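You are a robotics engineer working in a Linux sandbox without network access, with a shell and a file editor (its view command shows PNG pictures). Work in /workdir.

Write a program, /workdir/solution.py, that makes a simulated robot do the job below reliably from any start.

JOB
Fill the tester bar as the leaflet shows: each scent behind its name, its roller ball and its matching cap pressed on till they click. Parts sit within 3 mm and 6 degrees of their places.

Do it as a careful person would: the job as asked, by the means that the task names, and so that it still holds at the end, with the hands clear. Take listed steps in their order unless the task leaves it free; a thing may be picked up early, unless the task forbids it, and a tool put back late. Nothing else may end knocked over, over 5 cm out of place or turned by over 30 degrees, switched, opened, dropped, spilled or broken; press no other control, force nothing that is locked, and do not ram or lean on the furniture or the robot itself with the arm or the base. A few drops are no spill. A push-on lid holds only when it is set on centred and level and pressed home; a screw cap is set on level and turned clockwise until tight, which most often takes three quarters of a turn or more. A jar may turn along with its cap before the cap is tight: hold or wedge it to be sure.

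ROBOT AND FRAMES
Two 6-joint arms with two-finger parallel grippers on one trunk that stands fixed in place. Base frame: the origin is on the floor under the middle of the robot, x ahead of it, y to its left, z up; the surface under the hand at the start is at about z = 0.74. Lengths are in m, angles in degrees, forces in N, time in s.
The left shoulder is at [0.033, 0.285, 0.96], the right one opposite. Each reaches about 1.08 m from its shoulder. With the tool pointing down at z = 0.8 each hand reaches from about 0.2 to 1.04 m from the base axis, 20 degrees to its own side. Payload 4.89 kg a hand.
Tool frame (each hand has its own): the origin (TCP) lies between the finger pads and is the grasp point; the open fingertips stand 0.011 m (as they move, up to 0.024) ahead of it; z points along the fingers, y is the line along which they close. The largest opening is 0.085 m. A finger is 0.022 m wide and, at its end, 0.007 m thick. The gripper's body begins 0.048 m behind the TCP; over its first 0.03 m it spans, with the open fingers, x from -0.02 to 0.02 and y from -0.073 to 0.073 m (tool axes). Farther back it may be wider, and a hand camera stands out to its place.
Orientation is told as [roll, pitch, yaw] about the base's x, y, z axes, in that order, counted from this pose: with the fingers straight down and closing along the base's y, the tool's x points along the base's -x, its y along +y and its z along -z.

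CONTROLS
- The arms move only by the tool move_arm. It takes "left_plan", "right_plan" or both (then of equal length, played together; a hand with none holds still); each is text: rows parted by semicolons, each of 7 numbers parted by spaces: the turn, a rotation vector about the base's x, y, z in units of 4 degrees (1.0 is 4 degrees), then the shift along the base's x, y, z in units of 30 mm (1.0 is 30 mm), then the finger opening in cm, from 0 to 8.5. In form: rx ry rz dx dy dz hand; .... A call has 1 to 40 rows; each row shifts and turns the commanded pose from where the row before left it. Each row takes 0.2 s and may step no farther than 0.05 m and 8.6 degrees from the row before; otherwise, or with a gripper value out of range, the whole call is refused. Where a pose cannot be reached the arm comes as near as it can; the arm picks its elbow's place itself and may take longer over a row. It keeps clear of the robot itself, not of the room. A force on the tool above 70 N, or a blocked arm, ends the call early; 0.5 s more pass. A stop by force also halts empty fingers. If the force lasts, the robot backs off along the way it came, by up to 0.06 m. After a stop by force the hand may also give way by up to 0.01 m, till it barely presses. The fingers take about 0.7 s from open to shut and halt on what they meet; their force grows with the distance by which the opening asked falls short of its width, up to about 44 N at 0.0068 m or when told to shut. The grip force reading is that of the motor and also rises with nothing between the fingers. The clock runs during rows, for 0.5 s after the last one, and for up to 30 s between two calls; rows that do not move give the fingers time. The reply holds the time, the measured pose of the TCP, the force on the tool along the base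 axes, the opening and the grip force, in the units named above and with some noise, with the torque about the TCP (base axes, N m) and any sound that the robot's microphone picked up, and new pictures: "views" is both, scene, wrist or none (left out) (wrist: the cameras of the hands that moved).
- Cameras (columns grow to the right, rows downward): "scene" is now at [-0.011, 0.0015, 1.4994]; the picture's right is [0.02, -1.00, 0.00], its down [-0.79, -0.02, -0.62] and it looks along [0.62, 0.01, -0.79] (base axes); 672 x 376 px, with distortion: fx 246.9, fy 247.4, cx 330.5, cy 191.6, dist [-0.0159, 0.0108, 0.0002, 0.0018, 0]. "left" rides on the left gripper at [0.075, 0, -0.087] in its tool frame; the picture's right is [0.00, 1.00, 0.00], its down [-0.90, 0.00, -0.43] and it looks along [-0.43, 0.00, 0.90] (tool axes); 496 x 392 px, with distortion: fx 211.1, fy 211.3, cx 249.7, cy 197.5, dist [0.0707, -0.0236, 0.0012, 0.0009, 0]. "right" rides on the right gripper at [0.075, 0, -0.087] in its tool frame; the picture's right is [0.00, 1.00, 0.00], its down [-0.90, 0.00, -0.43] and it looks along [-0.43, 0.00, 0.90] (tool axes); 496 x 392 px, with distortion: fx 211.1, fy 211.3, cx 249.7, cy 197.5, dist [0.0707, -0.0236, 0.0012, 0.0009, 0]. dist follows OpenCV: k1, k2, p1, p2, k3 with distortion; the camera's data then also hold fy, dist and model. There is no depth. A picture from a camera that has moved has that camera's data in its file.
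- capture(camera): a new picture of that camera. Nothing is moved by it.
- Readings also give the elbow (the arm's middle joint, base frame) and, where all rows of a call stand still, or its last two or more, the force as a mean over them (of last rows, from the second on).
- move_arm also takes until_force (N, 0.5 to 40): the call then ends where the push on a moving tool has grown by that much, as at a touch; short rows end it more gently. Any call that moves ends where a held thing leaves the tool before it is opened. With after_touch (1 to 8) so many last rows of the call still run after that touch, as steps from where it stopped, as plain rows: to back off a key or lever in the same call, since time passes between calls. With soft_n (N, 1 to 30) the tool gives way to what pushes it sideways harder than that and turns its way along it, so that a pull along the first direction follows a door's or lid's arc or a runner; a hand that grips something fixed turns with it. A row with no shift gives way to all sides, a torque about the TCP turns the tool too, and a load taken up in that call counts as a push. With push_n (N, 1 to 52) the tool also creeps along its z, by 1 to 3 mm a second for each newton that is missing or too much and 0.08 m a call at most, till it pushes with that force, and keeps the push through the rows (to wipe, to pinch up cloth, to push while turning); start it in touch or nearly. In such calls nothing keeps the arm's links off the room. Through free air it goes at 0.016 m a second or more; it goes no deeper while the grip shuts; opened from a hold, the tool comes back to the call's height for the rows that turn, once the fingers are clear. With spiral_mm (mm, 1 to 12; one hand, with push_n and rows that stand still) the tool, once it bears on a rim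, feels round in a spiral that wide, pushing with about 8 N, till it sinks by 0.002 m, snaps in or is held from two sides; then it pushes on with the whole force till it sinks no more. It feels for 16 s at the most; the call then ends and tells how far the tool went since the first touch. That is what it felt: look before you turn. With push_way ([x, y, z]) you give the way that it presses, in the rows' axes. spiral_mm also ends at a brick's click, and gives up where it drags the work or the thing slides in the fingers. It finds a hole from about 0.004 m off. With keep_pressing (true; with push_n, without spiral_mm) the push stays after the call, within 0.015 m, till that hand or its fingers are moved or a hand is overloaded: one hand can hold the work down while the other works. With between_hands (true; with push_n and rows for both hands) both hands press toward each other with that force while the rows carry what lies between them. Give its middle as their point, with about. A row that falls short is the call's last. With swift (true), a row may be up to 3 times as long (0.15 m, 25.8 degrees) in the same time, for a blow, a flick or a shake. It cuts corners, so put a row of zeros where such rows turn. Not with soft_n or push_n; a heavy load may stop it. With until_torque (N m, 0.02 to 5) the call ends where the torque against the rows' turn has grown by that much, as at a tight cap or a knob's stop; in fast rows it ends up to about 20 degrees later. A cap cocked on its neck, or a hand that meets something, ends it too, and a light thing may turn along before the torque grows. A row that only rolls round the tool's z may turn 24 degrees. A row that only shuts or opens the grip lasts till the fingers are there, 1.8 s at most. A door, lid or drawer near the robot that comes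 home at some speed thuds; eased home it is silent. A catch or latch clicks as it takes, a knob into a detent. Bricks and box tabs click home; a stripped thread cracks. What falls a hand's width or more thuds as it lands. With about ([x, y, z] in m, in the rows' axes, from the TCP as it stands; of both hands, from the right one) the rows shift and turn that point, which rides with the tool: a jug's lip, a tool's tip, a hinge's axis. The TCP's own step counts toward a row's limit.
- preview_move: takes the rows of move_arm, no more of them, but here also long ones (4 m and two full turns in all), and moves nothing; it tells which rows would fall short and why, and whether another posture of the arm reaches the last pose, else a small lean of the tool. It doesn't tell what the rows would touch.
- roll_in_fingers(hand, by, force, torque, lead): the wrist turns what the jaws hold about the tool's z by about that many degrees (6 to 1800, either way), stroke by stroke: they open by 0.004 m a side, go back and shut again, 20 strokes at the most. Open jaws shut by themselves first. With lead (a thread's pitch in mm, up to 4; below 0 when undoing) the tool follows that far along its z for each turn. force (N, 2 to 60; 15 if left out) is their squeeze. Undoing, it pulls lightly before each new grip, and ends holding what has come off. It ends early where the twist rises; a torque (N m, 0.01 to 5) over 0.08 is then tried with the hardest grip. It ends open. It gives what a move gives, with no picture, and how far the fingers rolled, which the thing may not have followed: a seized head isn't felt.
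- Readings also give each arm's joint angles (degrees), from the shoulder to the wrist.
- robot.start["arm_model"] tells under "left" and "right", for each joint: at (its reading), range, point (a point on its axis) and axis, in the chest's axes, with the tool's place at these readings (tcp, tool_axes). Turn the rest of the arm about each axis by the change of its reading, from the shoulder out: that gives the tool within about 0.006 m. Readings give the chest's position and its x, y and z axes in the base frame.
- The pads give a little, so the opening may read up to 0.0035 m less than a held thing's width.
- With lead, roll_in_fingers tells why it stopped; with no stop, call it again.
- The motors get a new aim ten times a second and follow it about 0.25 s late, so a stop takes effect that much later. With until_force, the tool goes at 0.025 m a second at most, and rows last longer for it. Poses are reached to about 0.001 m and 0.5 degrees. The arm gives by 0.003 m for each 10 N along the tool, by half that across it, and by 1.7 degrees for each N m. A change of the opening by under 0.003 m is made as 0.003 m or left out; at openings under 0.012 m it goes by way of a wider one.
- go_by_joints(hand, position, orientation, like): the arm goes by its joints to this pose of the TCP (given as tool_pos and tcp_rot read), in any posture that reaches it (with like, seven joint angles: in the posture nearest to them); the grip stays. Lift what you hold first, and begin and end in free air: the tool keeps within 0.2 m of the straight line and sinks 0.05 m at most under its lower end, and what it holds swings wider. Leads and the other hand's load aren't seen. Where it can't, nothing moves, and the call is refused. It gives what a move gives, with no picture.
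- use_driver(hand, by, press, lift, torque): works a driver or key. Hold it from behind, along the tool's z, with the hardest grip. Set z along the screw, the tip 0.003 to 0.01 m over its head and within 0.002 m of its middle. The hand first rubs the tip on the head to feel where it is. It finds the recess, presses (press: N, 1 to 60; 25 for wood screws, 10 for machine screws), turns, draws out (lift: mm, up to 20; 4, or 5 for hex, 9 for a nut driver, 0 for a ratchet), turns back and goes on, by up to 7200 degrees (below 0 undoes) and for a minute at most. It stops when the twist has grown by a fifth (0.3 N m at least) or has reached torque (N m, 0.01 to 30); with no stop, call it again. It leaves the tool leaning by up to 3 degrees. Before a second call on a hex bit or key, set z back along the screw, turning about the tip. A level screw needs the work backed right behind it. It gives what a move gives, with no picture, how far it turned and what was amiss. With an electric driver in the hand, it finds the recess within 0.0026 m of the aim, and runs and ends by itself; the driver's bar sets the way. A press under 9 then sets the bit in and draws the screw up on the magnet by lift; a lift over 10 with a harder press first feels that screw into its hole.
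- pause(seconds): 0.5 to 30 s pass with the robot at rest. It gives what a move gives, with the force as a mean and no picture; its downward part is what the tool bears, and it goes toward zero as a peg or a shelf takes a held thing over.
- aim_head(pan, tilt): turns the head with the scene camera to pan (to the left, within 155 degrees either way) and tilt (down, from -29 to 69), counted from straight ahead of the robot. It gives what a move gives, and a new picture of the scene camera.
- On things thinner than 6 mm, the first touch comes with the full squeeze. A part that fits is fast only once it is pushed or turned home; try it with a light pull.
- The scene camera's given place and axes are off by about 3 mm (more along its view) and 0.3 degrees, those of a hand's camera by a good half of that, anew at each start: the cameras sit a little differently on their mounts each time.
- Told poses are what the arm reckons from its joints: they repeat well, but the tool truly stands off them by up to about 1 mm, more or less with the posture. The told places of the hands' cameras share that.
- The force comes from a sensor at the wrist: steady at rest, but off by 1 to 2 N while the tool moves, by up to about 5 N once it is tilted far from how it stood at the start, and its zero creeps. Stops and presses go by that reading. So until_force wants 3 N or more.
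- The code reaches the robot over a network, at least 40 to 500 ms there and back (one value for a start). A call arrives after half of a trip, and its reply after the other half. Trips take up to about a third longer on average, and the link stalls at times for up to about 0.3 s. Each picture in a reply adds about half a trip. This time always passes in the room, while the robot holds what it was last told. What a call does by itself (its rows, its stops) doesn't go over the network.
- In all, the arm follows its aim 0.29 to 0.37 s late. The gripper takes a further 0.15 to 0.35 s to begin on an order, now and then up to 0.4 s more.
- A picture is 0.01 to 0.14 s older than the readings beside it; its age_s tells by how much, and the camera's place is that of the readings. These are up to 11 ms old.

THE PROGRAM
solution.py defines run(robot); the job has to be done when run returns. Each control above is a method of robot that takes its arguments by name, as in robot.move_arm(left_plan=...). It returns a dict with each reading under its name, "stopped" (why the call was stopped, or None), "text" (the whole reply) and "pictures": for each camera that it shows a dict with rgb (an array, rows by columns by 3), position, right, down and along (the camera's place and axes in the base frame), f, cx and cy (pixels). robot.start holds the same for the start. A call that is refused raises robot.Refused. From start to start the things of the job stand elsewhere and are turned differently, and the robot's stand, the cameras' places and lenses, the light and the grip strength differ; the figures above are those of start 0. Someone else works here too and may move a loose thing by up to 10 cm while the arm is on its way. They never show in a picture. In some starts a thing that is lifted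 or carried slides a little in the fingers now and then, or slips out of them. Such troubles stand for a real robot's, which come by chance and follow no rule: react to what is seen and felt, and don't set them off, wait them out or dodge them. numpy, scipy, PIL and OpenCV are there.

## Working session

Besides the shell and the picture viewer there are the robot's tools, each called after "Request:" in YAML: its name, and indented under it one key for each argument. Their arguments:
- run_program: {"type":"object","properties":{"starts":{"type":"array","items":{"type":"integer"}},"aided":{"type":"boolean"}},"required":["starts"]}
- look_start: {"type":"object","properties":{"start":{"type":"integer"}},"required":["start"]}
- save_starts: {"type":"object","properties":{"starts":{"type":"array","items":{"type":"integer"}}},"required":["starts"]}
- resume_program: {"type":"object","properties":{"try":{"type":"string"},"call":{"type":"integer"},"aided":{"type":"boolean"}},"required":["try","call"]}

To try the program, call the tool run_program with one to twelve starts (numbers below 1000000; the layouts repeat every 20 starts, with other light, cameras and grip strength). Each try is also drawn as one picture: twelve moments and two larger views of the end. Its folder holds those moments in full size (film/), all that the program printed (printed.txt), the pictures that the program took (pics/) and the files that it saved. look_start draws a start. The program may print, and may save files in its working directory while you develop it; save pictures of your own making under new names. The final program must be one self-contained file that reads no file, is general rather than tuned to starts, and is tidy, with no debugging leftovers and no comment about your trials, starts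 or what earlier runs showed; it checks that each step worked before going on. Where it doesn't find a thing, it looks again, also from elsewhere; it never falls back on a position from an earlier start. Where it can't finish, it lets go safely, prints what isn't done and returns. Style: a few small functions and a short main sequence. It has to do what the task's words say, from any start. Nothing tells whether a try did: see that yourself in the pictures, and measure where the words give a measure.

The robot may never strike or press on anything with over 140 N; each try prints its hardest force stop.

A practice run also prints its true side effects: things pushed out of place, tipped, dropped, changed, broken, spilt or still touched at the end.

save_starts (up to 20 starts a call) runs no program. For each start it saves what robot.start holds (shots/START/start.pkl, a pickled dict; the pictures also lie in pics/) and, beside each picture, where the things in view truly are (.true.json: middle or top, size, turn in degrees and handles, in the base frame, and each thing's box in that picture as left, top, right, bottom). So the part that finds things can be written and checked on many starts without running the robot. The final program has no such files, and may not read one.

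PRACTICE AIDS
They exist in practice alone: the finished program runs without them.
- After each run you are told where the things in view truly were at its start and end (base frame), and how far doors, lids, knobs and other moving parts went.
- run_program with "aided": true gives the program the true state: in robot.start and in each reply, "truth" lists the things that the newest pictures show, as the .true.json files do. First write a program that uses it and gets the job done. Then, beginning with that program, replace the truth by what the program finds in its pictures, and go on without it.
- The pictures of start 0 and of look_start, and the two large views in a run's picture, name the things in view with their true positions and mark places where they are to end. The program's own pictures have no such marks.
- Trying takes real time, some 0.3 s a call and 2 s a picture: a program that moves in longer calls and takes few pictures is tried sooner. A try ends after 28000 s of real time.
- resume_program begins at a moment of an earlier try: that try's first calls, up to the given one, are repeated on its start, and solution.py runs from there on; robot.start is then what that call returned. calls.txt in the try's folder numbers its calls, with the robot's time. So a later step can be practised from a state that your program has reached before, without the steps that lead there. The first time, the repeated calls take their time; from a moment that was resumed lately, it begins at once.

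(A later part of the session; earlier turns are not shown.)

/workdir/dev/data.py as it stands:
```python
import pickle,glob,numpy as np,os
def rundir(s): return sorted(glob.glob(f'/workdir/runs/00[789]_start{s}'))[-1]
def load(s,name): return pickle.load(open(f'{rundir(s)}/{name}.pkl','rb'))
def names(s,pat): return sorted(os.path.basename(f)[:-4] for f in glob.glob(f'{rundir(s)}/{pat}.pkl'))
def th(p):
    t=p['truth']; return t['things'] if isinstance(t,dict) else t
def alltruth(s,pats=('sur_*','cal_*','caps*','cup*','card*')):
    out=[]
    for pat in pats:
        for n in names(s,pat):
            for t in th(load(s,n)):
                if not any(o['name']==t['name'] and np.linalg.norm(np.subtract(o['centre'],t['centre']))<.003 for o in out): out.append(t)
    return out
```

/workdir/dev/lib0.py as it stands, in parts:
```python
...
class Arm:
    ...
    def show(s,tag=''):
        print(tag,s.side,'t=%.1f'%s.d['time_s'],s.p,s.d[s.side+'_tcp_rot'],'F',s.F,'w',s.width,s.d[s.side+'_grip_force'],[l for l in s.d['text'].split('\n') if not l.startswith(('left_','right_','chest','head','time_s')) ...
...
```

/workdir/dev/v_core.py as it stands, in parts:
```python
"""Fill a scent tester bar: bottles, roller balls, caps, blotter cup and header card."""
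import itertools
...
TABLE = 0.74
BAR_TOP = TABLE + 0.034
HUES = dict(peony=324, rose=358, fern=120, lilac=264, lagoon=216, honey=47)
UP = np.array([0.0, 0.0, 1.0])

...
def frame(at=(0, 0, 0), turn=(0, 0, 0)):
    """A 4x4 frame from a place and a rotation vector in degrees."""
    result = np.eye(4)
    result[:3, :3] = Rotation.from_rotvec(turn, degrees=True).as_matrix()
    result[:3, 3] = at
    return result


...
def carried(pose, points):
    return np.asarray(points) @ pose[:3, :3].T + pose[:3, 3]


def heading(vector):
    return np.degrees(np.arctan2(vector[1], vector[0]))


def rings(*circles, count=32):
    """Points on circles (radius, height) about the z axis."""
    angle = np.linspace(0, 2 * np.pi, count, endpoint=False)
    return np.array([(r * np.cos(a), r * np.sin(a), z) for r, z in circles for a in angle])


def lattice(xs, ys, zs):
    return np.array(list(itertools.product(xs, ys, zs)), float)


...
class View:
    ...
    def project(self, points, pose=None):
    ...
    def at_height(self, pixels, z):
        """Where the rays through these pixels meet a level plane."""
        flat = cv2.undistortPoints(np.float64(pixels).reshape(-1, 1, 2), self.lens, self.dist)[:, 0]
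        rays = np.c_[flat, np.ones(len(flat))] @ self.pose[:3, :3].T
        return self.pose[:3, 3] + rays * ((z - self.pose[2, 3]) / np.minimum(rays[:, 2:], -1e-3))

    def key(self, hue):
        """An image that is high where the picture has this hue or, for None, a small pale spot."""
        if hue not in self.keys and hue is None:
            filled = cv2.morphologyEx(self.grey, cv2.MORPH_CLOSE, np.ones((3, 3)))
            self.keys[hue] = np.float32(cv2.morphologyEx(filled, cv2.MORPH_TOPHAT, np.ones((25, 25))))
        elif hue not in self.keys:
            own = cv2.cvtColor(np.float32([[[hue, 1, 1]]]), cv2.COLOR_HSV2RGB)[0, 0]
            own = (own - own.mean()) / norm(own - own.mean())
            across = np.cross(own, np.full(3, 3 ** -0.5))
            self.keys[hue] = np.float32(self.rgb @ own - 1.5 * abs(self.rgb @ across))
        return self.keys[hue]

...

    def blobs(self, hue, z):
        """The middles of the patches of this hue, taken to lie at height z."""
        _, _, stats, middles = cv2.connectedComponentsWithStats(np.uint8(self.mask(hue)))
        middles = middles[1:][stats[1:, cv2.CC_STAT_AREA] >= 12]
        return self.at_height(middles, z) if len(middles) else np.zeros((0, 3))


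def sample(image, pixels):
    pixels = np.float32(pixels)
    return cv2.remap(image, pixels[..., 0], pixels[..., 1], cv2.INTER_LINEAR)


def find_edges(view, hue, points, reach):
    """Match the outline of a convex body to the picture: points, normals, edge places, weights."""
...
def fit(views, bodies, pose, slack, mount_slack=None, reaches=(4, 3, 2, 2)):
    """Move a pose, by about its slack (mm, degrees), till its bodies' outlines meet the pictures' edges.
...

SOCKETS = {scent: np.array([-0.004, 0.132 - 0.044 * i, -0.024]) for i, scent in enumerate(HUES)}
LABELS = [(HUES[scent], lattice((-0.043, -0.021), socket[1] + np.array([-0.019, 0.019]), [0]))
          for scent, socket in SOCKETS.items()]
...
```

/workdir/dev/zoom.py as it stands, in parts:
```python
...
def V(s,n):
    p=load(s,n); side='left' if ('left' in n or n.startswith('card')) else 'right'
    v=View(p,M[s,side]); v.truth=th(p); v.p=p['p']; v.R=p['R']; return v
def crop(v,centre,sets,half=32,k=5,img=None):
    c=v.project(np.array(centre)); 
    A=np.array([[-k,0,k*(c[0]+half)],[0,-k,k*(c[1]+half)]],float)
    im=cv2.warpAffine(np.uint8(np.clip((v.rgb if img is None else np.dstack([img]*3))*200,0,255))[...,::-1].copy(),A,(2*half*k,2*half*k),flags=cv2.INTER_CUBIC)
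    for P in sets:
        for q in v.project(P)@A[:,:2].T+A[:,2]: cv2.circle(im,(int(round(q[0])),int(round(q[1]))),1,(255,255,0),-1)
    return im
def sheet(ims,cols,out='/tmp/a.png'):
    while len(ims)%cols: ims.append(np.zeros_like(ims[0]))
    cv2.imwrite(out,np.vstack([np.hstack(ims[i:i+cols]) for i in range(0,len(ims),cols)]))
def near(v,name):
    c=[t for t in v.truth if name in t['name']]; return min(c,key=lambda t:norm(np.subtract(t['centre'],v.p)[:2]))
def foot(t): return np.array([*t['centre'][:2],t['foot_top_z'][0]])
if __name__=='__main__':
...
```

View /tmp/a.png

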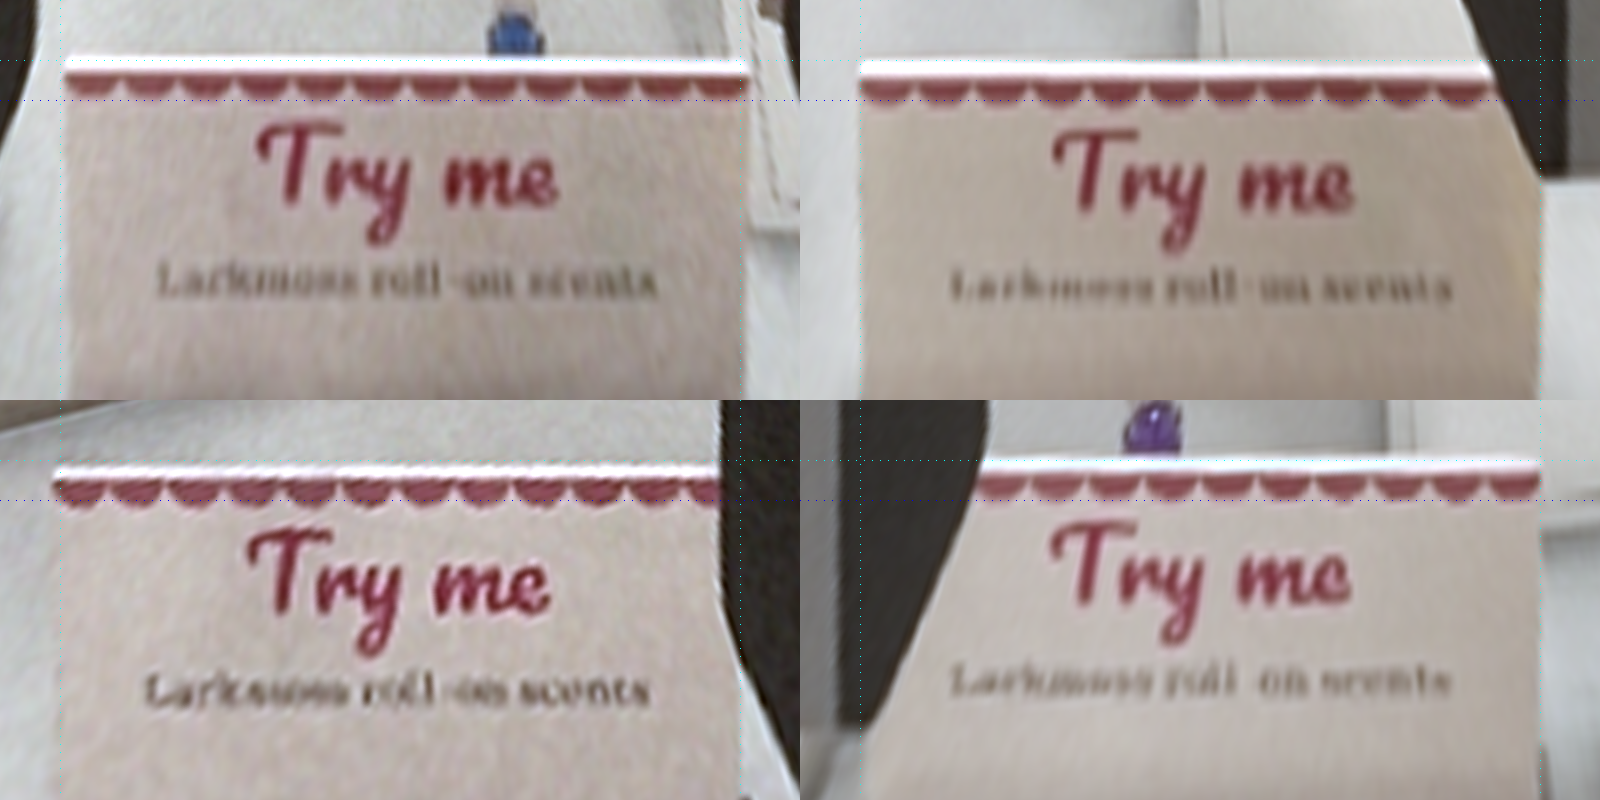

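```bash
cd /workdir; for s in 20 21 22 23 24 25 26 27 28 29; do grep -E " (in|in_loose|in_touch|in_push[0-9]+|in_end) cap" runs/007_start$s/log.txt | python -c "
import sys,re
o=''
for l in sys.stdin:
    tag=l.split()[0]; b=re.findall(r'\[([^\]]*)\]',l); z=float(b[-3].split()[2]); F=float(b[-2].split()[2]); sn='SNAP' if 'snap' in l else ''
    if tag=='in': o+='\n$s in %.4f F%.0f%s'%(z,F,sn)
    elif tag=='in_touch': o+=' touch %.4f F%.0f%s'%(z,F,sn)
    elif sn or tag=='in_push50': o+=' %s %.4f F%.0f%s'%(tag,z,F,sn)
    elif tag=='in_end': o+=' end '+b[-1]
print(o.strip())"; done; grep -m1 -A14 "in_push50 cap" runs/007_start29/log.txt | cut -c1-250 | tail -8
```

```text
20 in 0.8449 F1 touch 0.8619 F1 in_push50 0.8610 F50 end 0.547, 0.117, 0.822
21 in 0.8445 F1 touch 0.8621 F2 in_push50 0.8615 F50 end 0.545, -0.027, 0.822
21 in 0.8453 F2 touch 0.8622 F1 in_push50 0.8612 F50 end 0.543, -0.115, 0.822
21 in 0.8542 F2 touch 0.8623 F2 in_push50 0.8614 F51 end 0.542, -0.159, 0.822
22 in 0.8445 F2 touch 0.8619 F2 in_push50 0.8612 F51 end 0.58, -0.082, 0.822
22 in 0.8457 F1 touch 0.8632 F2 in_push30 0.8616 F28SNAP end 0.579, -0.169, 0.822
22 in 0.8449 F2 touch 0.8620 F1 in_push50 0.8612 F49 end 0.578, -0.214, 0.822
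23 in 0.8465 F2 touch 0.8634 F2 in_push25 0.8617 F24SNAP end 0.593, 0.103, 0.822
23 in 0.8455 F2 touch 0.8636 F2 in_push30 0.8617 F30SNAP end 0.592, 0.059, 0.822
24 in 0.8466 F2 touch 0.8629 F2 in_push20 0.8614 F18SNAP end 0.583, 0.115, 0.822
24 in 0.8463 F2 touch 0.8628 F1 in_push25 0.8611 F24SNAP end 0.585, 0.071, 0.822
25 in 0.8609 F1 touch 0.8631 F1 in_push16 0.8616 F15SNAP end 0.596, 0.167, 0.822
25 in 0.8452 F2 touch 0.8617 F1 in_push50 0.8609 F50 end 0.596, 0.035, 0.822
26 in 0.8445 F2 touch 0.8614 F2 in_push50 0.8607 F50 end 0.598, 0.099, 0.822
26 in 0.8540 F-0 touch 0.8615 F1 in_push50 0.8608 F50 end 0.599, 0.056, 0.822

28 in 0.8448 F1 touch 0.8616 F2 in_push50 0.8610 F51 end 0.601, -0.042, 0.822
28 in 0.8450 F2 touch 0.8618 F1 in_push50 0.8607 F50 end 0.601, -0.087, 0.822
29 in 0.8450 F1 touch 0.8620 F1 in_push50 0.8610 F50 end 0.603, 0.097, 0.822
29 in 0.8545 F0 touch 0.8511 F-0 in_push50 0.8396 F50 end 0.603, 0.097, 0.822
29 in 0.8450 F0 touch 0.8615 F1 in_push50 0.8608 F50 end 0.606, -0.035, 0.822
right joints allow a turn about the tool's z of: [140.0, -200.0]
chest position: [-0.001, -0.0001, 0.96]
chest axes: [[1.0, 0.0, 0.0012], [0.0, 1.0, 0.0002], [-0.0012, -0.0002, 1.0]]
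head pan, tilt: [-2.6, 51.9]
   in_end cap t=233.3 [-2.2  1.9 71.3] tilt 0 w 0.0 28.6   [0.6008 0.0951 0.8933] [ 0.4  0.6 -0.3] [0.603, 0.097, 0.822]
   grip cap t=239.8 [ 0.3 -0.2 22.4] tilt 0 w 0.0216 38.2   [ 0.7234 -0.0968  0.7784] [0.1 0.  0.1] [0.723, -0.097, 0.756]
   lift cap t=240.8 [ 0.  -0.4 22.2] tilt 0 w 0.0216 37.6   [ 0.7231 -0.0966  0.8192] [ 0.5  0.1 -0.1] [0.723, -0.097, 0.797]
   lift2 cap t=242.0 [-0.1 -0.4 22.7] tilt 0 w 0.0216 38.3   [ 0.723  -0.0966  0.8987] [ 0.5  0.2 -0.8] [0.723, -0.097, 0.876]
```

```bash
cd /workdir/dev; python - <<'E'
from zoom import *
ims=[]
for s in (20,21,22,23,24,25,26,28,29):
    for n in names(s,'held_cap*'):
        im=cv2.imread(f'{rundir(s)}/{n}.png')[::-1,::-1][110:260,190:310].copy();cv2.putText(im,f'{s} {n[-1]}',(2,15),0,.5,(0,255,255),1);ims.append(im)
sheet(ims,10)
E
```

```text
(no output)
```

View /tmp/a.png

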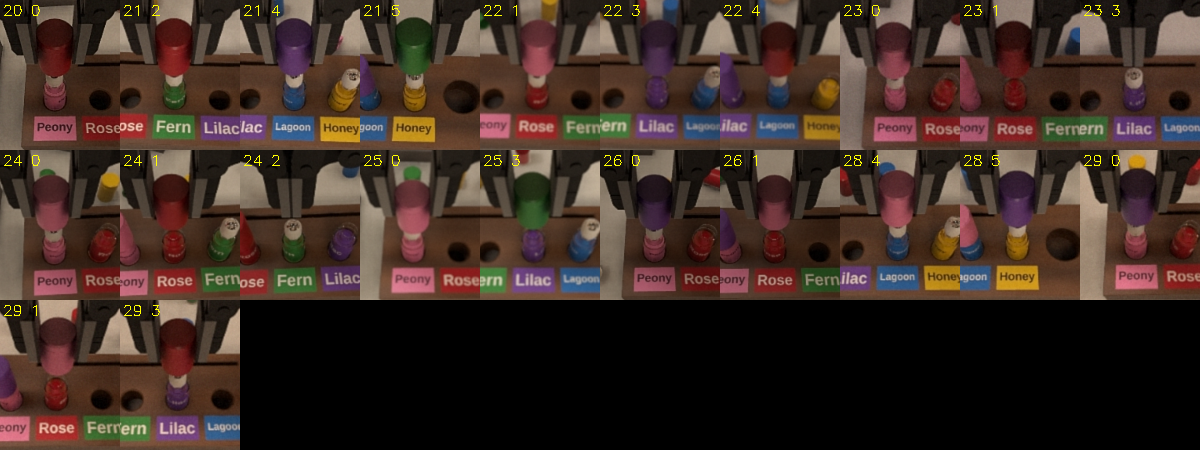

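```bash
cd /workdir; for s in 22 23 24 25 26 29; do echo == $s; grep -E " (grip|lost|lift2) (roller|cap)|MOVED" runs/007_start$s/log.txt | cut -c1-75 | grep -v "lift2.*w 0.0[12]"; done | head -60
```

```text
== 22
   grip roller t=164.1 [ 0.1  0.1 21.7] tilt 0 w 0.0133 32.9   [ 0.6261 -0.
   grip roller t=199.2 [ 0.2  0.2 21.9] tilt 0 w 0.0133 32.8   [ 0.5822 -0.
   grip cap t=227.8 [ 0.  -0.3 22.4] tilt 0 w 0.0215 33.0   [ 0.671  -0.241
   grip cap t=266.2 [ 0.3 -0.5 22.5] tilt 0 w 0.0215 32.5   [ 0.7073 -0.320
   grip cap t=298.5 [ 0.5  0.4 23.5] tilt 0 w 0.0215 33.4   [ 0.7085 -0.146
== 23
   grip roller t=135.5 [ 0.1  0.8 20.8] tilt 0 w 0.0133 29.9   [ 0.6601 -0.
   grip roller t=170.3 [ 0.1  0.5 21.2] tilt 0 w 0.0133 29.6   [ 0.6661 -0.
   grip cap t=197.3 [ 0.1  0.8 23.1] tilt 0 w 0.0213 30.0   [ 0.7121 -0.099
   grip cap t=229.1 [-0.4  0.5 22.3] tilt 0 w 0.0213 29.7   [0.7236 0.0165 
   grip cap t=262.2 [-0.2  2.3 34.3] tilt 90 w 0.0 24.0  stopped in row 1 (
   lift2 cap t=264.7 [ -0.5   7.8 152.6] tilt 90 w 0.0 24.0   [ 0.7345 -0.1
   lost cap t=270.0 [ 0.5 87.9 98. ] tilt 0 w 0.0347 0.1   [ 0.5922 -0.0286
== 24
   grip roller t=176.8 [-0.3 -0.  22. ] tilt 0 w 0.0133 37.7   [ 0.6967 -0.
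   grip roller t=211.0 [ 0.3  0.1 20.5] tilt 0 w 0.0133 37.6   [ 0.6544 -0.
   grip cap t=238.7 [-0.1 -0.3 23.3] tilt 0 w 0.0211 37.5   [ 0.6889 -0.114
   grip cap t=269.4 [ 0.2  0.1 23.1] tilt 0 w 0.0215 37.6   [ 0.6982 -0.001
   MOVED blotter cup [ 0.773 -0.092  0.784] [0.777, -0.107, 0.787] 137.0 21
   grip cap t=301.3 [ 7.6  1.5 50.3] tilt 90 w 0.0 28.1   [ 0.7671 -0.1589 
   MOVED blotter cup [ 0.777 -0.107  0.787] [0.77, -0.059, 0.757] -172.0 90
   lift2 cap t=303.9 [ -0.7  -1.1 147.3] tilt 90 w 0.0 28.9   [ 0.7611 -0.1
   lost cap t=309.5 [ 1.7 43.8 98.2] tilt 0 w 0.0348 0.1   [0.5869 0.0269 0
== 25
   grip roller t=134.6 [ 1.1 -0.5 21.7] tilt 0 w 0.0132 32.5   [ 0.696  -0.
   grip roller t=162.7 [ 0.2 -0.4 21. ] tilt 0 w 0.0132 31.5   [ 0.6501 -0.
   grip cap t=188.7 [ 1.1  0.2 28.9] tilt 0 w 0.0213 31.6   [0.7579 0.0035 
   grip cap t=214.2 [-0.4  0.  23.3] tilt 0 w 0.0213 32.2   [0.6956 0.1681 
== 26
   grip roller t=101.0 [-0.2  0.4 21.8] tilt 0 w 0.0128 37.8   [ 0.5938 -0.
   grip cap t=132.4 [-0.6  0.5 22.6] tilt 0 w 0.0216 38.0   [ 0.7194 -0.163
   grip cap t=166.5 [-0.6  0.2 23.1] tilt 0 w 0.0212 38.4   [ 0.7394 -0.119
== 29
   grip roller t=144.1 [-0.3 -0.  21.3] tilt 0 w 0.0128 37.7   [ 0.6878 -0.
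   grip roller t=174.9 [ 0.2  0.1 21.4] tilt 0 w 0.0128 37.7   [ 0.6433 -0.
   grip cap t=204.2 [ 0.2 -0.2 22.8] tilt 0 w 0.0212 37.7   [ 0.6894 -0.134
   grip cap t=239.8 [ 0.3 -0.2 22.4] tilt 0 w 0.0216 38.2   [ 0.7234 -0.096
   grip cap t=275.4 [ 0.1  0.7 23.1] tilt 0 w 0.0216 37.8   [0.7152 0.0253 
```

```bash
cd /workdir/dev; python - <<'E'
s=open('v_core.py').read()
s=s.replace("HUES = dict(peony=324, rose=358, fern=120, lilac=264, lagoon=216, honey=47)\n",
"""# A colour is a hue and the spread allowed about it, in degrees; the scents run from left to right.
SCENTS = dict(peony=(324, 32), rose=(358, 30), fern=(120, 60), lilac=(264, 42), lagoon=(216, 42), honey=(47, 26))
TAN, CRIMSON, PALE = (26, 28), (354, 36), None
""")
a=s.index('    def key(self, hue):');b=s.index('    def blobs(self')
s=s[:a]+'''    def key(self, colour):
        """An image that is high where the picture has this colour; PALE means small light spots."""
        if colour not in self.keys and colour is PALE:
            filled = cv2.morphologyEx(self.grey, cv2.MORPH_CLOSE, np.ones((3, 3)))
            self.keys[colour] = cv2.morphologyEx(filled, cv2.MORPH_TOPHAT, np.ones((25, 25)))
        elif colour not in self.keys:
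            own = cv2.cvtColor(np.float32([[[colour[0], 1, 1]]]), cv2.COLOR_HSV2RGB)[0, 0]
            own = unit(own - own.mean())
            other = abs(self.rgb @ np.cross(own, unit(np.ones(3))))
            self.keys[colour] = np.float32(self.rgb @ own - other / np.tan(np.radians(colour[1])))
        return self.keys[colour]

    def mask(self, colour):
        if colour not in self.masks:
            self.masks[colour] = cv2.blur(self.key(colour), (3, 3)) > 0.04 + 0.05 * self.grey
        return self.masks[colour]

    def overlap(self, colour, coloured, whole):
        """How well a body's coloured part matches a patch, from 0 to 1; None if it is out of sight."""
        outlines = [self.project(points) for points in (coloured, whole)]
        pad = int(max(2, 0.2 * np.ptp(outlines[0], axis=0).min()))
        low, high = np.int32(outlines[1].min(0)) - pad, np.int32(outlines[1].max(0)) + pad + 2
        if (low < 0).any() or (high > self.grey.shape[::-1]).any():
            return None
        inside, body = (cv2.fillConvexPoly(np.zeros((high - low)[::-1], np.uint8),
                                           cv2.convexHull(np.int32((pixels - low) * 16)), 1, shift=4)
                        for pixels in outlines)
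        window = np.s_[low[1]:high[1], low[0]:high[0]]
        clear, patch = self.clear[window], self.mask(colour)[window]
        around = (cv2.dilate(body, np.ones((2 * pad + 1,) * 2)) - body) * clear
        if (inside * clear).sum() < 0.7 * inside.sum():
            return None
        return (inside * clear * patch).sum() / (inside * clear + around * patch).sum()

'''+s[b:]
s=s.replace('def heading(vector):','def unit(vector):\n    return vector / norm(vector)\n\n\ndef heading(vector):')
s=s.replace('enumerate(HUES)','enumerate(SCENTS)').replace('HUES[scent]','SCENTS[scent]')
import re
s=re.sub(r'\bhue\b(?! and the spread)','colour',s)
s+='''

def stereo(a, b):
    """Points on the things that two neighbouring views both show."""
    base, focal = b.pose[:3, 3] - a.pose[:3, 3], 240.0
    ahead = unit(np.cross(base, np.cross((0.15, 0, -1), base)))
    u, v = np.mgrid[-300:300, -260:260].transpose(0, 2, 1) / focal
    rays = u[..., None] * unit(base) + v[..., None] * np.cross(ahead, unit(base)) + ahead
    maps = [view.project(view.pose[:3, 3] + rays) for view in (a, b)]
    images = [np.uint8(np.clip(sample(cv2.GaussianBlur(view.rgb, (0, 0), 0.7), pixels) * 170, 0, 255))
              for view, pixels in zip((a, b), maps)]
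    matcher = cv2.StereoSGBM_create(16, 64, 5, P1=600, P2=2400, disp12MaxDiff=1, uniquenessRatio=15,
                                    speckleWindowSize=60, speckleRange=1, mode=cv2.STEREO_SGBM_MODE_HH)
    shift = matcher.compute(*images) / 16
    textured = abs(cv2.Sobel(images[0].mean(2), cv2.CV_64F, 1, 0)) > 24
    good = (shift > 17) & textured & (cv2.erode(sample(a.clear, maps[0]), np.ones((7, 7))) > 0.99)
    points = a.pose[:3, 3] + rays[good] * (focal * norm(base) / shift[good])[:, None]
    return thinned(points[points[:, 2] > TABLE + 0.009], 0.003)


def thinned(points, cell):
    return points[np.unique(np.round(points / cell), axis=0, return_index=True)[1]]


def relief(views):
    """The points above the table on which at least two pairs of views agree."""
    clouds = [stereo(a, b) for a, b in zip(views[::2], views[1::2])]
    points = np.vstack(clouds)
    votes = sum(cKDTree(cloud).query(points, distance_upper_bound=0.005)[0] < 1 for cloud in clouds if len(cloud))
    return thinned(points[votes >= 2], 0.003)
'''
open('v_core.py','w').write(s)
E
cat > v_parts.py <<'E'
from v_core import *
from collections import namedtuple
Kind = namedtuple("Kind", "name radius height foot coloured whole")
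def cylinder(name, radius, height, low, high, foot=TABLE):
    return Kind(name, radius, height, foot, rings((radius, low), (radius, high)), rings((radius, 0), (radius, height)))
BOTTLE = cylinder("bottle", 0.010, 0.066, 0.022, 0.052)
CAP = cylinder("cap", 0.0108, 0.032, 0, 0.032)
ROLLER = cylinder("roller", 0.0065, 0.023, 0.008, 0.018, TABLE + 0.006)
CUP = cylinder("cup", 0.0168, 0.089, 0, 0.056)

def overlaps(views, kind, colour, pose):
    coloured, whole = carried(pose, kind.coloured), carried(pose, kind.whole)
    return np.array([view.overlap(colour, coloured, whole) for view in views], float)

def likeness(views, kind, colour, pose):
    """The overlap with the pictures in the better half of the views that show the place."""
    seen = overlaps(views, kind, colour, pose)
    seen = np.sort(seen[seen >= 0])[::-1]
    count = max(min(2, len(views)), (len(seen) + 1) // 2)
    return seen[:count].sum() / count

def resting(kind, middle, toward=None):
    """The frame of a part that stands, or lies with its top toward that heading, with its outline's middle there."""
    pose = frame() if toward is None else frame(turn=UP * toward) @ frame(turn=(0, 90, 0))
    pose[:3, 3] = middle - carried(pose, kind.coloured.mean(0))
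    return pose

def search(views, kind, colour, lying, allowed=lambda p: True, keep=4):
    z = TABLE + kind.radius if lying else kind.foot + kind.coloured[:, 2].mean()
    spots = thinned(np.vstack([view.blobs(colour, z) for view in views]), 0.006)
    guesses = [resting(kind, spot, toward) for spot in spots if allowed(spot) for toward in ((0, 45, 90, 135) if lying else (None,))]
    guesses = sorted(((likeness(views, kind, colour, pose), i, pose) for i, pose in enumerate(guesses)), reverse=True)
    found = []
    for score, _, pose in guesses:
        if len(found) == keep or score < 0.3:
            break
        if all(norm(carried(pose, kind.coloured.mean(0)) - carried(other, kind.coloured.mean(0))) > 0.015 for _, other in found):
            good = [view for view, value in zip(views, overlaps(views, kind, colour, pose)) if value > 0.5 * score]
            pose, q, _ = fit(good, [(colour, kind.coloured)], pose, (5, 5, 0.5, 0, 0, 20 * lying))
            found.append((likeness(views, kind, colour, pose), pose))
    return sorted(found, key=lambda item: -item[0])

def tops(cloud,kind,pose):
    w=carried(pose,kind.whole);c=w.mean(0);d=norm(cloud[:,:2]-c[:2],axis=1)
    z=cloud[d<kind.radius,2];ring=cloud[(d>kind.radius+.012)&(d<kind.radius+.022),2]
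    return (np.percentile(z,85)-w[:,2].max())*1000 if len(z)>3 else -99,len(z),(ring>w[:,2].max()-.012).sum()
E
cat > t_par.py <<'E'
from zoom import *
from v_parts import *
import time,sys
R={}
for s in map(int,sys.argv[1:]):
    W=[V(s,n) for n in names(s,'sur_*')];T=alltruth(s);C=relief(W)
    b=[t for t in T if t['name']=='tester bar'][0];bar=frame([*b['centre'][:2],BAR_TOP],UP*(b['yaw']+90))
    ok=lambda p:(abs(carried(inv(bar),p)[:2])>(.048,.162)).any() and .25<p[0]<1.05 and abs(p[1])<.6
    for kind,name,cols,ls,keep in ((BOTTLE,'bottle',SCENTS,(0,),3),(CAP,'cap',SCENTS,(0,1),2),(CUP,'cup',{'':TAN},(0,),3),(ROLLER,'roller',{'':PALE},(0,),10)):
        for sc,h in cols.items():
            for l in ls:
                for score,P in search(W,kind,h,l,ok,keep):
                    c=carried(P,(0,0,kind.height/2));e=min([norm(np.subtract(t['centre'],c)) for t in T if name in t['name'] and (name!='bottle' or sc in t['name']) and (t['tilt']>45)==l]+[1])
                    R.setdefault((name,l,e<.007),[]).append((score,*tops(C,kind,P),s,sc,c.round(3)))
pickle.dump(R,open(f'/tmp/R{sys.argv[1]}.pkl','wb'))
E
cat > t_rep.py <<'E'
import pickle,numpy as np
R={}
for f in ('/tmp/R30.pkl','/tmp/R35.pkl'):
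    for k,v in pickle.load(open(f,'rb')).items(): R.setdefault(k,[]).extend(v)
for k in sorted(R):
    A=np.array([r[:4] for r in R[k]]);print(k,len(A),'score',np.percentile(A[:,0],[0,10,50,100]).round(2),'top',np.percentile(A[:,1],[0,10,50,90,100]).round(),'n',np.percentile(A[:,2],[0,10,50]),'ring',np.percentile(A[:,3],[50,90,100]))
    if not k[2]:
        for r in sorted([r for r in R[k] if -14<r[1]<10],key=lambda r:-r[0])[:5]: print('      %.2f %.0f %d %d'%r[:4],*r[4:])
E
time (python t_par.py $(seq 30 34) &  python t_par.py $(seq 35 39); wait); python t_rep.py
```

```text
('bottle', 0, np.False_) 121 score [0.27 0.51 0.63 0.71] top [-99. -99. -41. -37. -13.] n [ 0.  3. 72.] ring [0. 0. 0.]
      0.59 -13 151 0 38 rose [ 0.781 -0.059  0.774]
      0.55 -13 271 0 36 rose [0.504 0.017 0.773]
('bottle', 0, np.True_) 59 score [0.6  0.76 0.86 0.96] top [-36. -17. -11.  -8.  -5.] n [  6.   55.6 196. ] ring [0. 0. 0.]
('cap', 0, np.False_) 76 score [0.47 0.61 0.71 0.93] top [-99. -99.  19.  26.  30.] n [ 0.   0.5 79.5] ring [  1.5  82.  188. ]
      0.93 -9 97 0 32 honey [0.708 0.094 0.755]
      0.75 -11 21 0 31 lagoon [ 0.716 -0.19   0.755]
      0.73 -11 9 40 34 honey [0.655 0.06  0.754]
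      0.71 -14 94 27 38 fern [0.703 0.019 0.756]
      0.66 -2 10 187 31 lilac [0.796 0.205 0.756]
('cap', 0, np.True_) 44 score [0.75 0.81 0.87 0.94] top [-10.  -7.  -4.  -1.   0.] n [ 56.  124.1 157. ] ring [ 3.  14.7 42. ]
('cap', 1, np.False_) 105 score [0.39 0.58 0.7  0.83] top [-99. -99.   5.  33.  40.] n [ 0.  0. 31.] ring [ 33.  133.6 239. ]
      0.80 2 20 67 36 lilac [0.807 0.564 0.751]
      0.79 9 31 164 31 peony [0.802 0.252 0.751]
      0.79 8 37 10 32 lilac [0.805 0.515 0.751]
      0.79 2 17 39 39 lilac [0.804 0.511 0.751]
      0.78 6 51 63 31 lilac [0.807 0.362 0.751]
('cap', 1, np.True_) 15 score [0.86 0.88 0.9  0.92] top [-99. -62.  -6.  -3.  -2.] n [ 3.  5. 75.] ring [ 58.  133.4 198. ]
('cup', 0, np.False_) 20 score [0.35 0.39 0.48 0.65] top [-99. -99. -99.  -2.  -2.] n [0. 0. 0.] ring [  0.  10. 121.]
      0.65 -2 457 3 36  [ 0.744 -0.123  0.784]
      0.59 -3 600 4 32  [ 0.77  -0.008  0.783]
      0.49 -2 358 64 39  [ 0.739 -0.014  0.784]
('cup', 0, np.True_) 10 score [0.57 0.64 0.81 0.84] top [-7. -5. -2.  1.  2.] n [126.  162.  450.5] ring [0. 0. 0.]
('roller', 0, np.False_) 52 score [0.49 0.54 0.6  0.9 ] top [-99. -99. -99.   0.  63.] n [0. 0. 0.] ring [  2.5 211.6 336. ]
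      0.90 -3 53 0 37  [ 0.509 -0.306  0.757]
      0.87 -7 42 2 34  [ 0.564 -0.223  0.757]
      0.84 -7 37 0 32  [ 0.53  -0.3    0.757]
      0.83 -2 45 11 39  [ 0.631 -0.314  0.757]
      0.81 -9 39 0 35  [ 0.541 -0.304  0.758]
('roller', 0, np.True_) 48 score [0.68 0.72 0.79 0.9 ] top [-10.  -8.  -5.  -3.   0.] n [35.  41.7 56. ] ring [ 0.  7. 20.]
real	0m51.580s
user	1m39.528s
sys	0m1.259s
```

```bash
cd /workdir/dev; cat >> v_parts.py <<'E'

def end_shade(views, kind, pose, top):
    """How bright the middle of one end of a lying part is against its side."""
    outward = pose[:3, 2] * (1 if top else -1)
    end = carried(pose, rings((0.002, kind.height * top), (0.005, kind.height * top), count=8))
    side = carried(pose, lattice([-kind.radius], (-0.003, 0, 0.003), np.linspace(0.2, 0.8, 5) * kind.height))
    shades, weights = [], []
    for view in views:
        sight = view.pose[:3, 3] - end[0]
        pixels = view.project(np.vstack([end, side]))[None]
        if unit(sight) @ outward > 0.25 and sample(view.clear, pixels).min() > 0.99:
            light = sample(view.rgb.max(2), pixels)[0]
            shades.append(np.median(light[:len(end)]) / np.median(light[len(end):]))
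            weights.append(unit(sight) @ outward / norm(sight))
    return shades, weights

CARD_HEIGHT = 0.130
CARD_TOP = TABLE + 0.134
_ARC = np.linspace(0, np.pi, 9)
SCALLOPS = [(CRIMSON, np.c_[np.full(9, -0.0015), y + 0.007 * np.cos(_ARC), CARD_HEIGHT - 0.008 * np.sin(_ARC)])
            for y in (np.arange(12) - 5.5) * 0.17 / 12]

def spot_card(views):
    """The frame of the header card (foot, x to its back) from its crimson top edge, or None."""
    grid = np.stack(np.meshgrid(np.arange(0.25, 1.05, 0.002), np.arange(-0.55, 0.55, 0.002), [CARD_TOP - 0.003]), -1)[:, :, 0]
    votes = sum(sample(np.float32(view.mask(CRIMSON)), view.project(grid)) for view in views)
    count, regions = cv2.connectedComponents(cv2.morphologyEx(np.uint8(votes >= min(2.5, len(views) - 0.5)), cv2.MORPH_CLOSE, np.ones((5, 5))))
    best, best_share = None, 0.3
    for region in range(1, count):
        points = grid[regions == region]
        along = np.linalg.svd(points - points.mean(0), full_matrices=False)[2][0]
        reach = (points - points.mean(0)) @ along
        if 0.15 < np.ptp(reach) < 0.19:
            middle = points.mean(0) + along * (reach.min() + reach.max()) / 2
            pose = frame(middle - UP * (CARD_HEIGHT - 0.003), UP * (heading(along) % 180 - 90))
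            front = [view for view in views if carried(inv(pose), view.pose[:3, 3])[0] < -0.05]
            pose, share, _ = fit(front, SCALLOPS, pose, (3, 3, 1, 0, 0, 2), reaches=(3, 2, 2))
            if share > best_share:
                best, best_share = pose, share
    return best, best_share
E
cat > t_end.py <<'E'
from zoom import *
from v_parts import *
import sys
ims=[];out=[]
for s in range(20,40):
    W=[V(s,n) for n in names(s,'sur_*')+names(s,'caps*')+names(s,'cal_*')];T=alltruth(s)
    t=[t for t in T if 'header' in t['name']][0];P,q=spot_card(W[:len(names(s,'sur_*'))])
    print(s,'card',None if P is None else (((P[:3,3]+[0,0,.065]-t['centre'])@P[:3,:3]*1000).round(1),round(heading(P[:,0])-90-t['yaw'],1)),round(q,2),end=' ')
    for t in T:
        if 'cap' in t['name'] and t['tilt']>45:
            r=max(((r,h) for h in SCENTS.values() for r in search(W,CAP,h,1,lambda p:norm(p-t['centre'])<.01,1)),key=lambda x:x[0][0]);P=r[0][1]
            e=[end_shade(W,CAP,P,k) for k in (0,1)]
            print('|',r[1][0],' '.join('%.2f(%d %.2f-%.2f)'%(np.average(a,weights=np.power(w,4)),len(a),min(a),max(a)) if a else '-' for a,w in e),end=' ')
    print()
E
python t_end.py
```

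```text
20 card None 0.3 | 324 0.64(11 0.59-0.67) - | 120 0.29(11 0.24-0.41) - | 264 0.63(6 0.59-0.75) 0.14(1 0.14-0.14) 
21 card None 0.3 | 324 0.37(2 0.37-0.39) 0.60(1 0.60-0.60) 
22 card None 0.3 | 120 0.94(9 0.28-1.72) - 
23 card None 0.3 | 120 0.17(8 0.08-0.35) - | 264 0.72(11 0.38-1.51) - 
24 card None 0.3 | 120 0.24(7 0.22-0.30) - | 264 - 0.29(3 0.18-0.42) 
25 card None 0.3 | 358 0.32(8 0.23-0.43) 0.52(1 0.52-0.52) | 264 0.67(3 0.65-0.71) 0.20(2 0.19-0.34) | 216 0.60(2 0.59-0.65) 0.28(3 0.24-0.41) 
26 card None 0.3 | 358 0.26(8 0.20-0.48) 0.55(1 0.55-0.55) | 120 0.23(4 0.17-0.51) 0.67(1 0.67-0.67) 
27 card None 0.3 | 324 0.63(11 0.56-0.89) - | 47 0.34(12 0.18-0.48) 0.48(1 0.48-0.48) 
28 card None 0.3 | 120 0.29(7 0.18-0.56) - 
29 card None 0.3 | 120 0.58(9 0.54-0.73) - 
30 card None 0.3 | 264 0.41(1 0.41-0.41) 0.32(14 0.15-0.51) | 47 0.57(2 0.57-0.58) 0.26(6 0.21-0.38) 
31 card (array([-3.8,  0.4,  1.5]), np.float64(0.2)) 0.67 | 216 0.23(4 0.17-0.29) 0.48(5 0.40-0.56) 
32 card (array([-3. ,  0.2, -1.1]), np.float64(0.2)) 0.61 | 120 0.55(13 0.46-0.66) - 
33 card None 0.3 
34 card (array([-5.7,  0.5,  0.8]), np.float64(1.3)) 0.52 | 324 0.33(4 0.28-0.47) 0.54(10 0.51-0.65) | 47 0.31(4 0.27-0.37) 0.51(4 0.50-0.52) 
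35 card None 0.3 | 264 0.44(10 0.38-0.58) - 
36 card (array([-4.2, -7.7,  2.4]), np.float64(0.4)) 0.5 | 120 0.59(17 0.53-0.76) - | 264 0.54(7 0.51-0.64) 0.12(1 0.12-0.12) | 47 0.24(1 0.24-0.24) 0.60(9 0.56-0.69) 
37 card None 0.3 | 120 0.64(16 0.61-0.82) - 
38 card None 0.3 | 324 0.33(2 0.32-0.35) 0.63(15 0.60-0.73) | 120 0.75(15 0.67-0.91) - | 264 0.45(2 0.40-0.53) 0.52(16 0.40-0.71) 
39 card None 0.3 | 264 0.53(1 0.53-0.53) 0.30(18 0.17-0.77) 
```

```bash
cd /workdir/dev; cat > t_z.py <<'E'
from zoom import *
from v_parts import *
ims=[]
for s in (30,31,33,35,37,38,39,36):
    W=[V(s,n) for n in names(s,'sur_*')];t=[t for t in alltruth(s) if 'header' in t['name']][0];c=t['centre']
    grid = np.stack(np.meshgrid(c[1]-np.arange(-.15,.15,.002),c[0]-np.arange(-.06,.06,.002), [CARD_TOP - 0.003]), -1)[:, :, 0][...,[1,0,2]]
    votes = sum(sample(np.float32(v.mask(CRIMSON)), v.project(grid)) for v in W)
    ims.append(cv2.resize(cv2.applyColorMap(np.uint8(np.clip(votes*30,0,255)),cv2.COLORMAP_JET),None,fx=3,fy=3,interpolation=0))
sheet(ims,4)
E
python t_z.py
```

```text
(no output)
```

View /tmp/a.png

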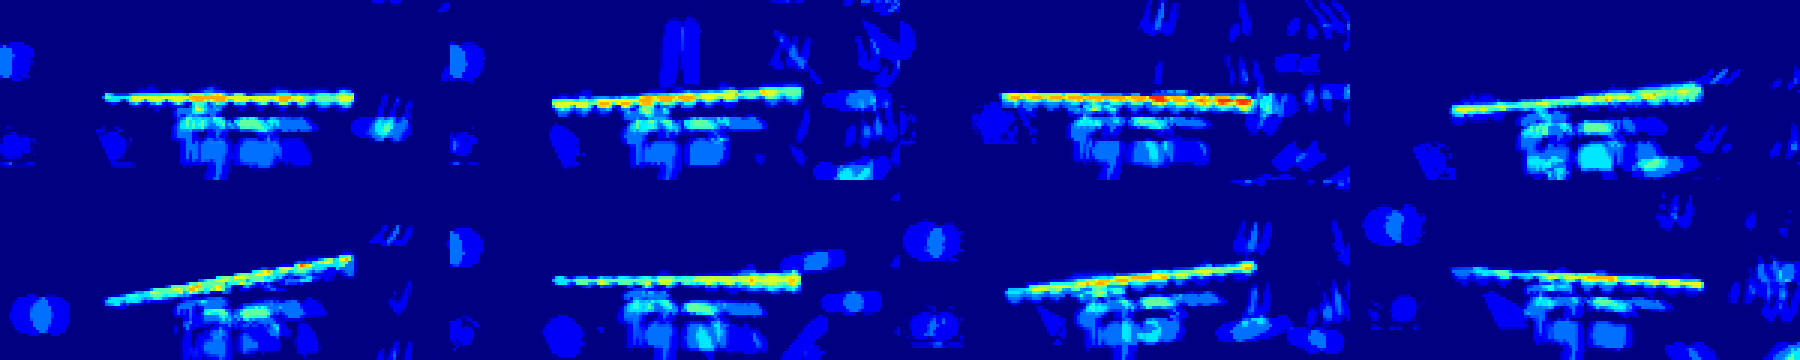

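```bash
cd /workdir/dev; python - <<'E'
import pickle,numpy as np
st=pickle.load(open('../shots/0/start.pkl','rb'))
for side in ('left','right'):
    m=st['arm_model'][side]
    J=m['joints'] if 'joints' in m else m
    for j in (J if isinstance(J,list) else [J]): print(side,j)
print(st['text'][-900:])
from zoom import *
v=V(30,'cup0');print(v.at_height([[250,392-322]],.74))
E
sed -n '/^def find_edges/,/^def spot_bar/p' v_core.py | head -5
```

```text
left {'at': [11.42, 5.36, 0.0, 106.23, 111.54, 89.93, 11.41], 'range': [[-170.0, 170.0], [-95.0, 112.0], [0.0, 0.0], [2.0, 164.0], [-66.0, 273.0], [-170.0, 170.0], [-175.0, 175.0]], 'point': [[0.06, 0.42, 0.0], [0.0327, 0.2847, 0.0], [0.0327, 0.2847, 0.0], [0.0975, 0.4053, 0.4231], [0.4548, 0.3331, 0.2789], [0.4297, 0.2086, 0.2789], [0.5276, 0.1888, 0.1788]], 'axis': [[0.0, 0.0, -1.0], [0.1979, 0.9802, 0.0], [0.0, 0.0, 0.0], [0.1979, 0.9802, 0.0], [-0.1979, -0.9802, 0.0], [0.9802, -0.1979, -0.0009], [0.0012, 0.001, 1.0]], 'slides': [False, False, False, False, False, False, False], 'tcp': [0.5274, 0.1886, 0.0367], 'tool_axes': [[-1.0, 0.0001, 0.0012], [0.0001, 1.0, -0.001], [-0.0012, -0.001, -1.0]]}
right {'at': [9.08, 8.84, 0.0, 97.84, 106.6, 89.92, 9.13], 'range': [[-170.0, 170.0], [-95.0, 112.0], [0.0, 0.0], [2.0, 164.0], [-66.0, 273.0], [-170.0, 170.0], [-175.0, 175.0]], 'point': [[0.06, -0.42, 0.0], [0.0382, -0.2837, 0.0], [0.0382, -0.2837, 0.0], [0.1234, -0.4028, 0.4199], [0.4942, -0.3436, 0.3074], [0.4742, -0.2181, 0.3074], [0.5727, -0.2023, 0.2072]], 'axis': [[0.0, 0.0, 1.0], [-0.1577, 0.9875, 0.0], [0.0, 0.0, 0.0], [-0.1577, 0.9875, 0.0], [0.1577, -0.9875, 0.0], [-0.9875, -0.1577, 0.0016], [-0.0018, 0.0012, -1.0]], 'slides': [False, False, False, False, False, False, False], 'tcp': [0.5725, -0.2021, 0.0652], 'tool_axes':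 [[-1.0, 0.0009, 0.0018], [0.0009, 1.0, 0.0012], [-0.0018, 0.0012, -1.0]]}
time_s: 0.0
left_tool_pos: [0.5275, 0.1885, 0.9967]
left_tcp_rot: [-0.1, 0.1, 0.0]
left_ft_force: [0.0, 0.0, 0.0]
left_moment: [0.0, 0.0, 0.0]
left_gripper_width: 0.0852
left_grip_force: 0.0
left_joint angles: [11.4, 5.4, 0.0, 106.2, 111.5, 89.9, 11.4]
left_elbow: [0.098, 0.405, 1.383]
right_tool_pos: [0.5726, -0.2021, 1.0251]
right_tcp_rot: [0.1, 0.1, -0.1]
right_ft_force: [0.0, 0.0, 0.0]
right_moment: [0.0, 0.0, 0.0]
right_gripper_width: 0.0852
right_grip_force: 0.1
right_joint angles: [9.1, 8.8, 0.0, 97.8, 106.6, 89.9, 9.1]
right_elbow: [0.1229, -0.4028, 1.38]
chest position: [-0.0001, -0.0, 0.9601]
chest axes: [[1.0, 0.0, 0.0], [0.0, 1.0, 0.0], [0.0, 0.0, 1.0]]
head pan, tilt: [1.1, 52.0]
[[ 0.25227286 -0.19800499  0.74      ]]
def find_edges(view, colour, points, reach):
    """Match the outline of a convex body to the picture: points, normals, edge places, weights."""
    pixels = view.project(points)
    hull = cv2.convexHull(np.float32(pixels), returnPoints=False).ravel()
    first, second = hull, np.roll(hull, -1)
```

```bash
cd /workdir/dev; cat > t_hov.py <<'E'
from zoom import *
from v_parts import *
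def test(label,items,kinds):
    for kind in kinds:
        E=[]
        for vs,t,col in items:
            P0=frame(foot(t)+[.002,-.002,0]);P0[2,3]=round(t['foot_top_z'][0],3)
            P,q,_=fit(vs,[(col,kind.coloured)],P0,(5,5,0,0,0,0))
            Q,_,_=fit(vs,[(col,kind.coloured)],P0,(5,5,3,0,0,0))
            E.append([*((P[:2,3]-foot(t)[:2])*1000),q,likeness(vs,kind,col,P),(Q[2,3]-P0[2,3])*1000,(Q[0,3]-P[0,3])*1000])
        E=np.array(E);print(label,kind.coloured[[0,-1],2],len(E),'xy mean',E[:,:2].mean(0).round(2),'sd',E[:,:2].std(0).round(2),'max',abs(E[:,:2]).max(0).round(1),'q',np.percentile(E[:,2],[0,50]).round(2),'lk',np.percentile(E[:,3],[0,10,50]).round(2),'dz,dx',E[:,4:].mean(0).round(2),E[:,4:].std(0).round(2))
B=[];R=[];C=[];U=[]
for s in range(20,30):
    for n in names(s,'hov_*'):
        v=V(s,n)
        if 'roller' in n: R.append(([v],near(v,'roller'),PALE))
        elif 'cap' in n:
            t=near(v,'cap')
            if t['tilt']<5 and norm(np.subtract(t['centre'],v.p)[:2])<.003: C.append(([v],t,max(SCENTS.values(),key=lambda c:likeness([v],CAP,c,frame(foot(t))))))
        else: B.append(([v],near(v,n[4:]),SCENTS[n[4:]]))
for s in range(30,40):
    v=V(s,'cup1');U.append(([V(s,'cup0'),v],near(v,'cup'),TAN))
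test('bottle',B,[cylinder('b',.01,.066,.022,h) for h in (.054,.052,.050,.048)])
test('roller',R,[cylinder('b',.0065,.023,l,h) for l,h in ((.008,.018),(.0085,.0175),(.009,.019))])
test('cap',C,[CAP]);test('cup',U,[CUP])
E
python t_hov.py
```

```text
bottle [0.022 0.054] 33 xy mean [-0.46 -0.61] sd [0.95 0.64] max [2.4 2.1] q [0.19 0.45] lk [0.69 0.73 0.84] dz,dx [-5.58  1.68] [1.81 0.64]
bottle [0.022 0.052] 33 xy mean [-0.57 -0.49] sd [0.78 0.54] max [2.  1.7] q [0.26 0.5 ] lk [0.72 0.76 0.9 ] dz,dx [-4.39  1.73] [1.44 0.58]
bottle [0.022 0.05 ] 33 xy mean [-0.19 -0.4 ] sd [0.64 0.54] max [2.  1.8] q [0.34 0.66] lk [0.75 0.79 0.93] dz,dx [-2.81  1.27] [1.18 0.61]
bottle [0.022 0.048] 33 xy mean [ 0.37 -0.41] sd [0.61 0.52] max [1.4 1.9] q [0.35 0.7 ] lk [0.79 0.83 0.95] dz,dx [-1.08  0.49] [0.98 0.47]
roller [0.008 0.018] 21 xy mean [-0.5  -0.36] sd [0.48 0.7 ] max [1.1 1.8] q [0.63 0.76] lk [0.67 0.77 0.83] dz,dx [-1.84  1.  ] [0.56 0.31]
roller [0.0085 0.0175] 21 xy mean [-0.3  -0.36] sd [0.51 0.71] max [1.1 1.8] q [0.66 0.8 ] lk [0.68 0.78 0.85] dz,dx [-1.28  0.68] [0.49 0.26]
roller [0.009 0.019] 21 xy mean [-1.03 -0.38] sd [0.5  0.69] max [1.7 1.8] q [0.61 0.74] lk [0.68 0.76 0.82] dz,dx [-2.24  1.21] [0.58 0.32]
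cap [0.    0.032] 25 xy mean [-0.91 -0.4 ] sd [0.57 0.65] max [2.3 1.8] q [0.54 0.69] lk [0.73 0.85 0.89] dz,dx [-3.95  1.92] [1.63 0.82]
cup [0.    0.056] 10 xy mean [ 0.36 -0.36] sd [0.77 0.79] max [2.1 2.1] q [0.03 0.5 ] lk [0.   0.49 0.62] dz,dx [-0.6   0.05] [0.78 0.14]
```

```bash
cd /workdir/dev; cat > t_z.py <<'E'
exec(open('t_hov.py').read().split("test('bottle'")[0])
ims=[]
for items,kind,half in ((B,cylinder('b',.01,.066,.022,.048),25),(C,CAP,25),(R,ROLLER,16),(U,CUP,40)):
  for vs,t,col in (items[0],items[3],items[7],items[-1]):
    v=vs[-1];P0=frame(foot(t));P,q,_=fit(vs,[(col,kind.coloured)],P0,(5,5,0,0,0,0));k=400//(2*half)
    cen=carried(P,kind.coloured.mean(0));im=crop(v,cen,[carried(P,kind.coloured)],half,k,np.clip(v.key(col)/v.key(col)[tuple(np.int32(v.project(cen))[::-1])].clip(.25)*.7+.2,0,1))
    rim,n,pl,w=find_edges(v,col,carried(P,kind.coloured),2);px=v.project(rim);px=px+n*(pl-(px*n).sum(1))[:,None];c=v.project(cen)
    for a,b in zip(px,w): cv2.circle(im,tuple(np.int32(k*(c+half-a))),2,(0,0,255) if b>.5 else (255,0,0),-1)
    ims.append(cv2.resize(im,(400,400)))
sheet(ims,4)
E
python t_z.py
```

```text
(no output)
```

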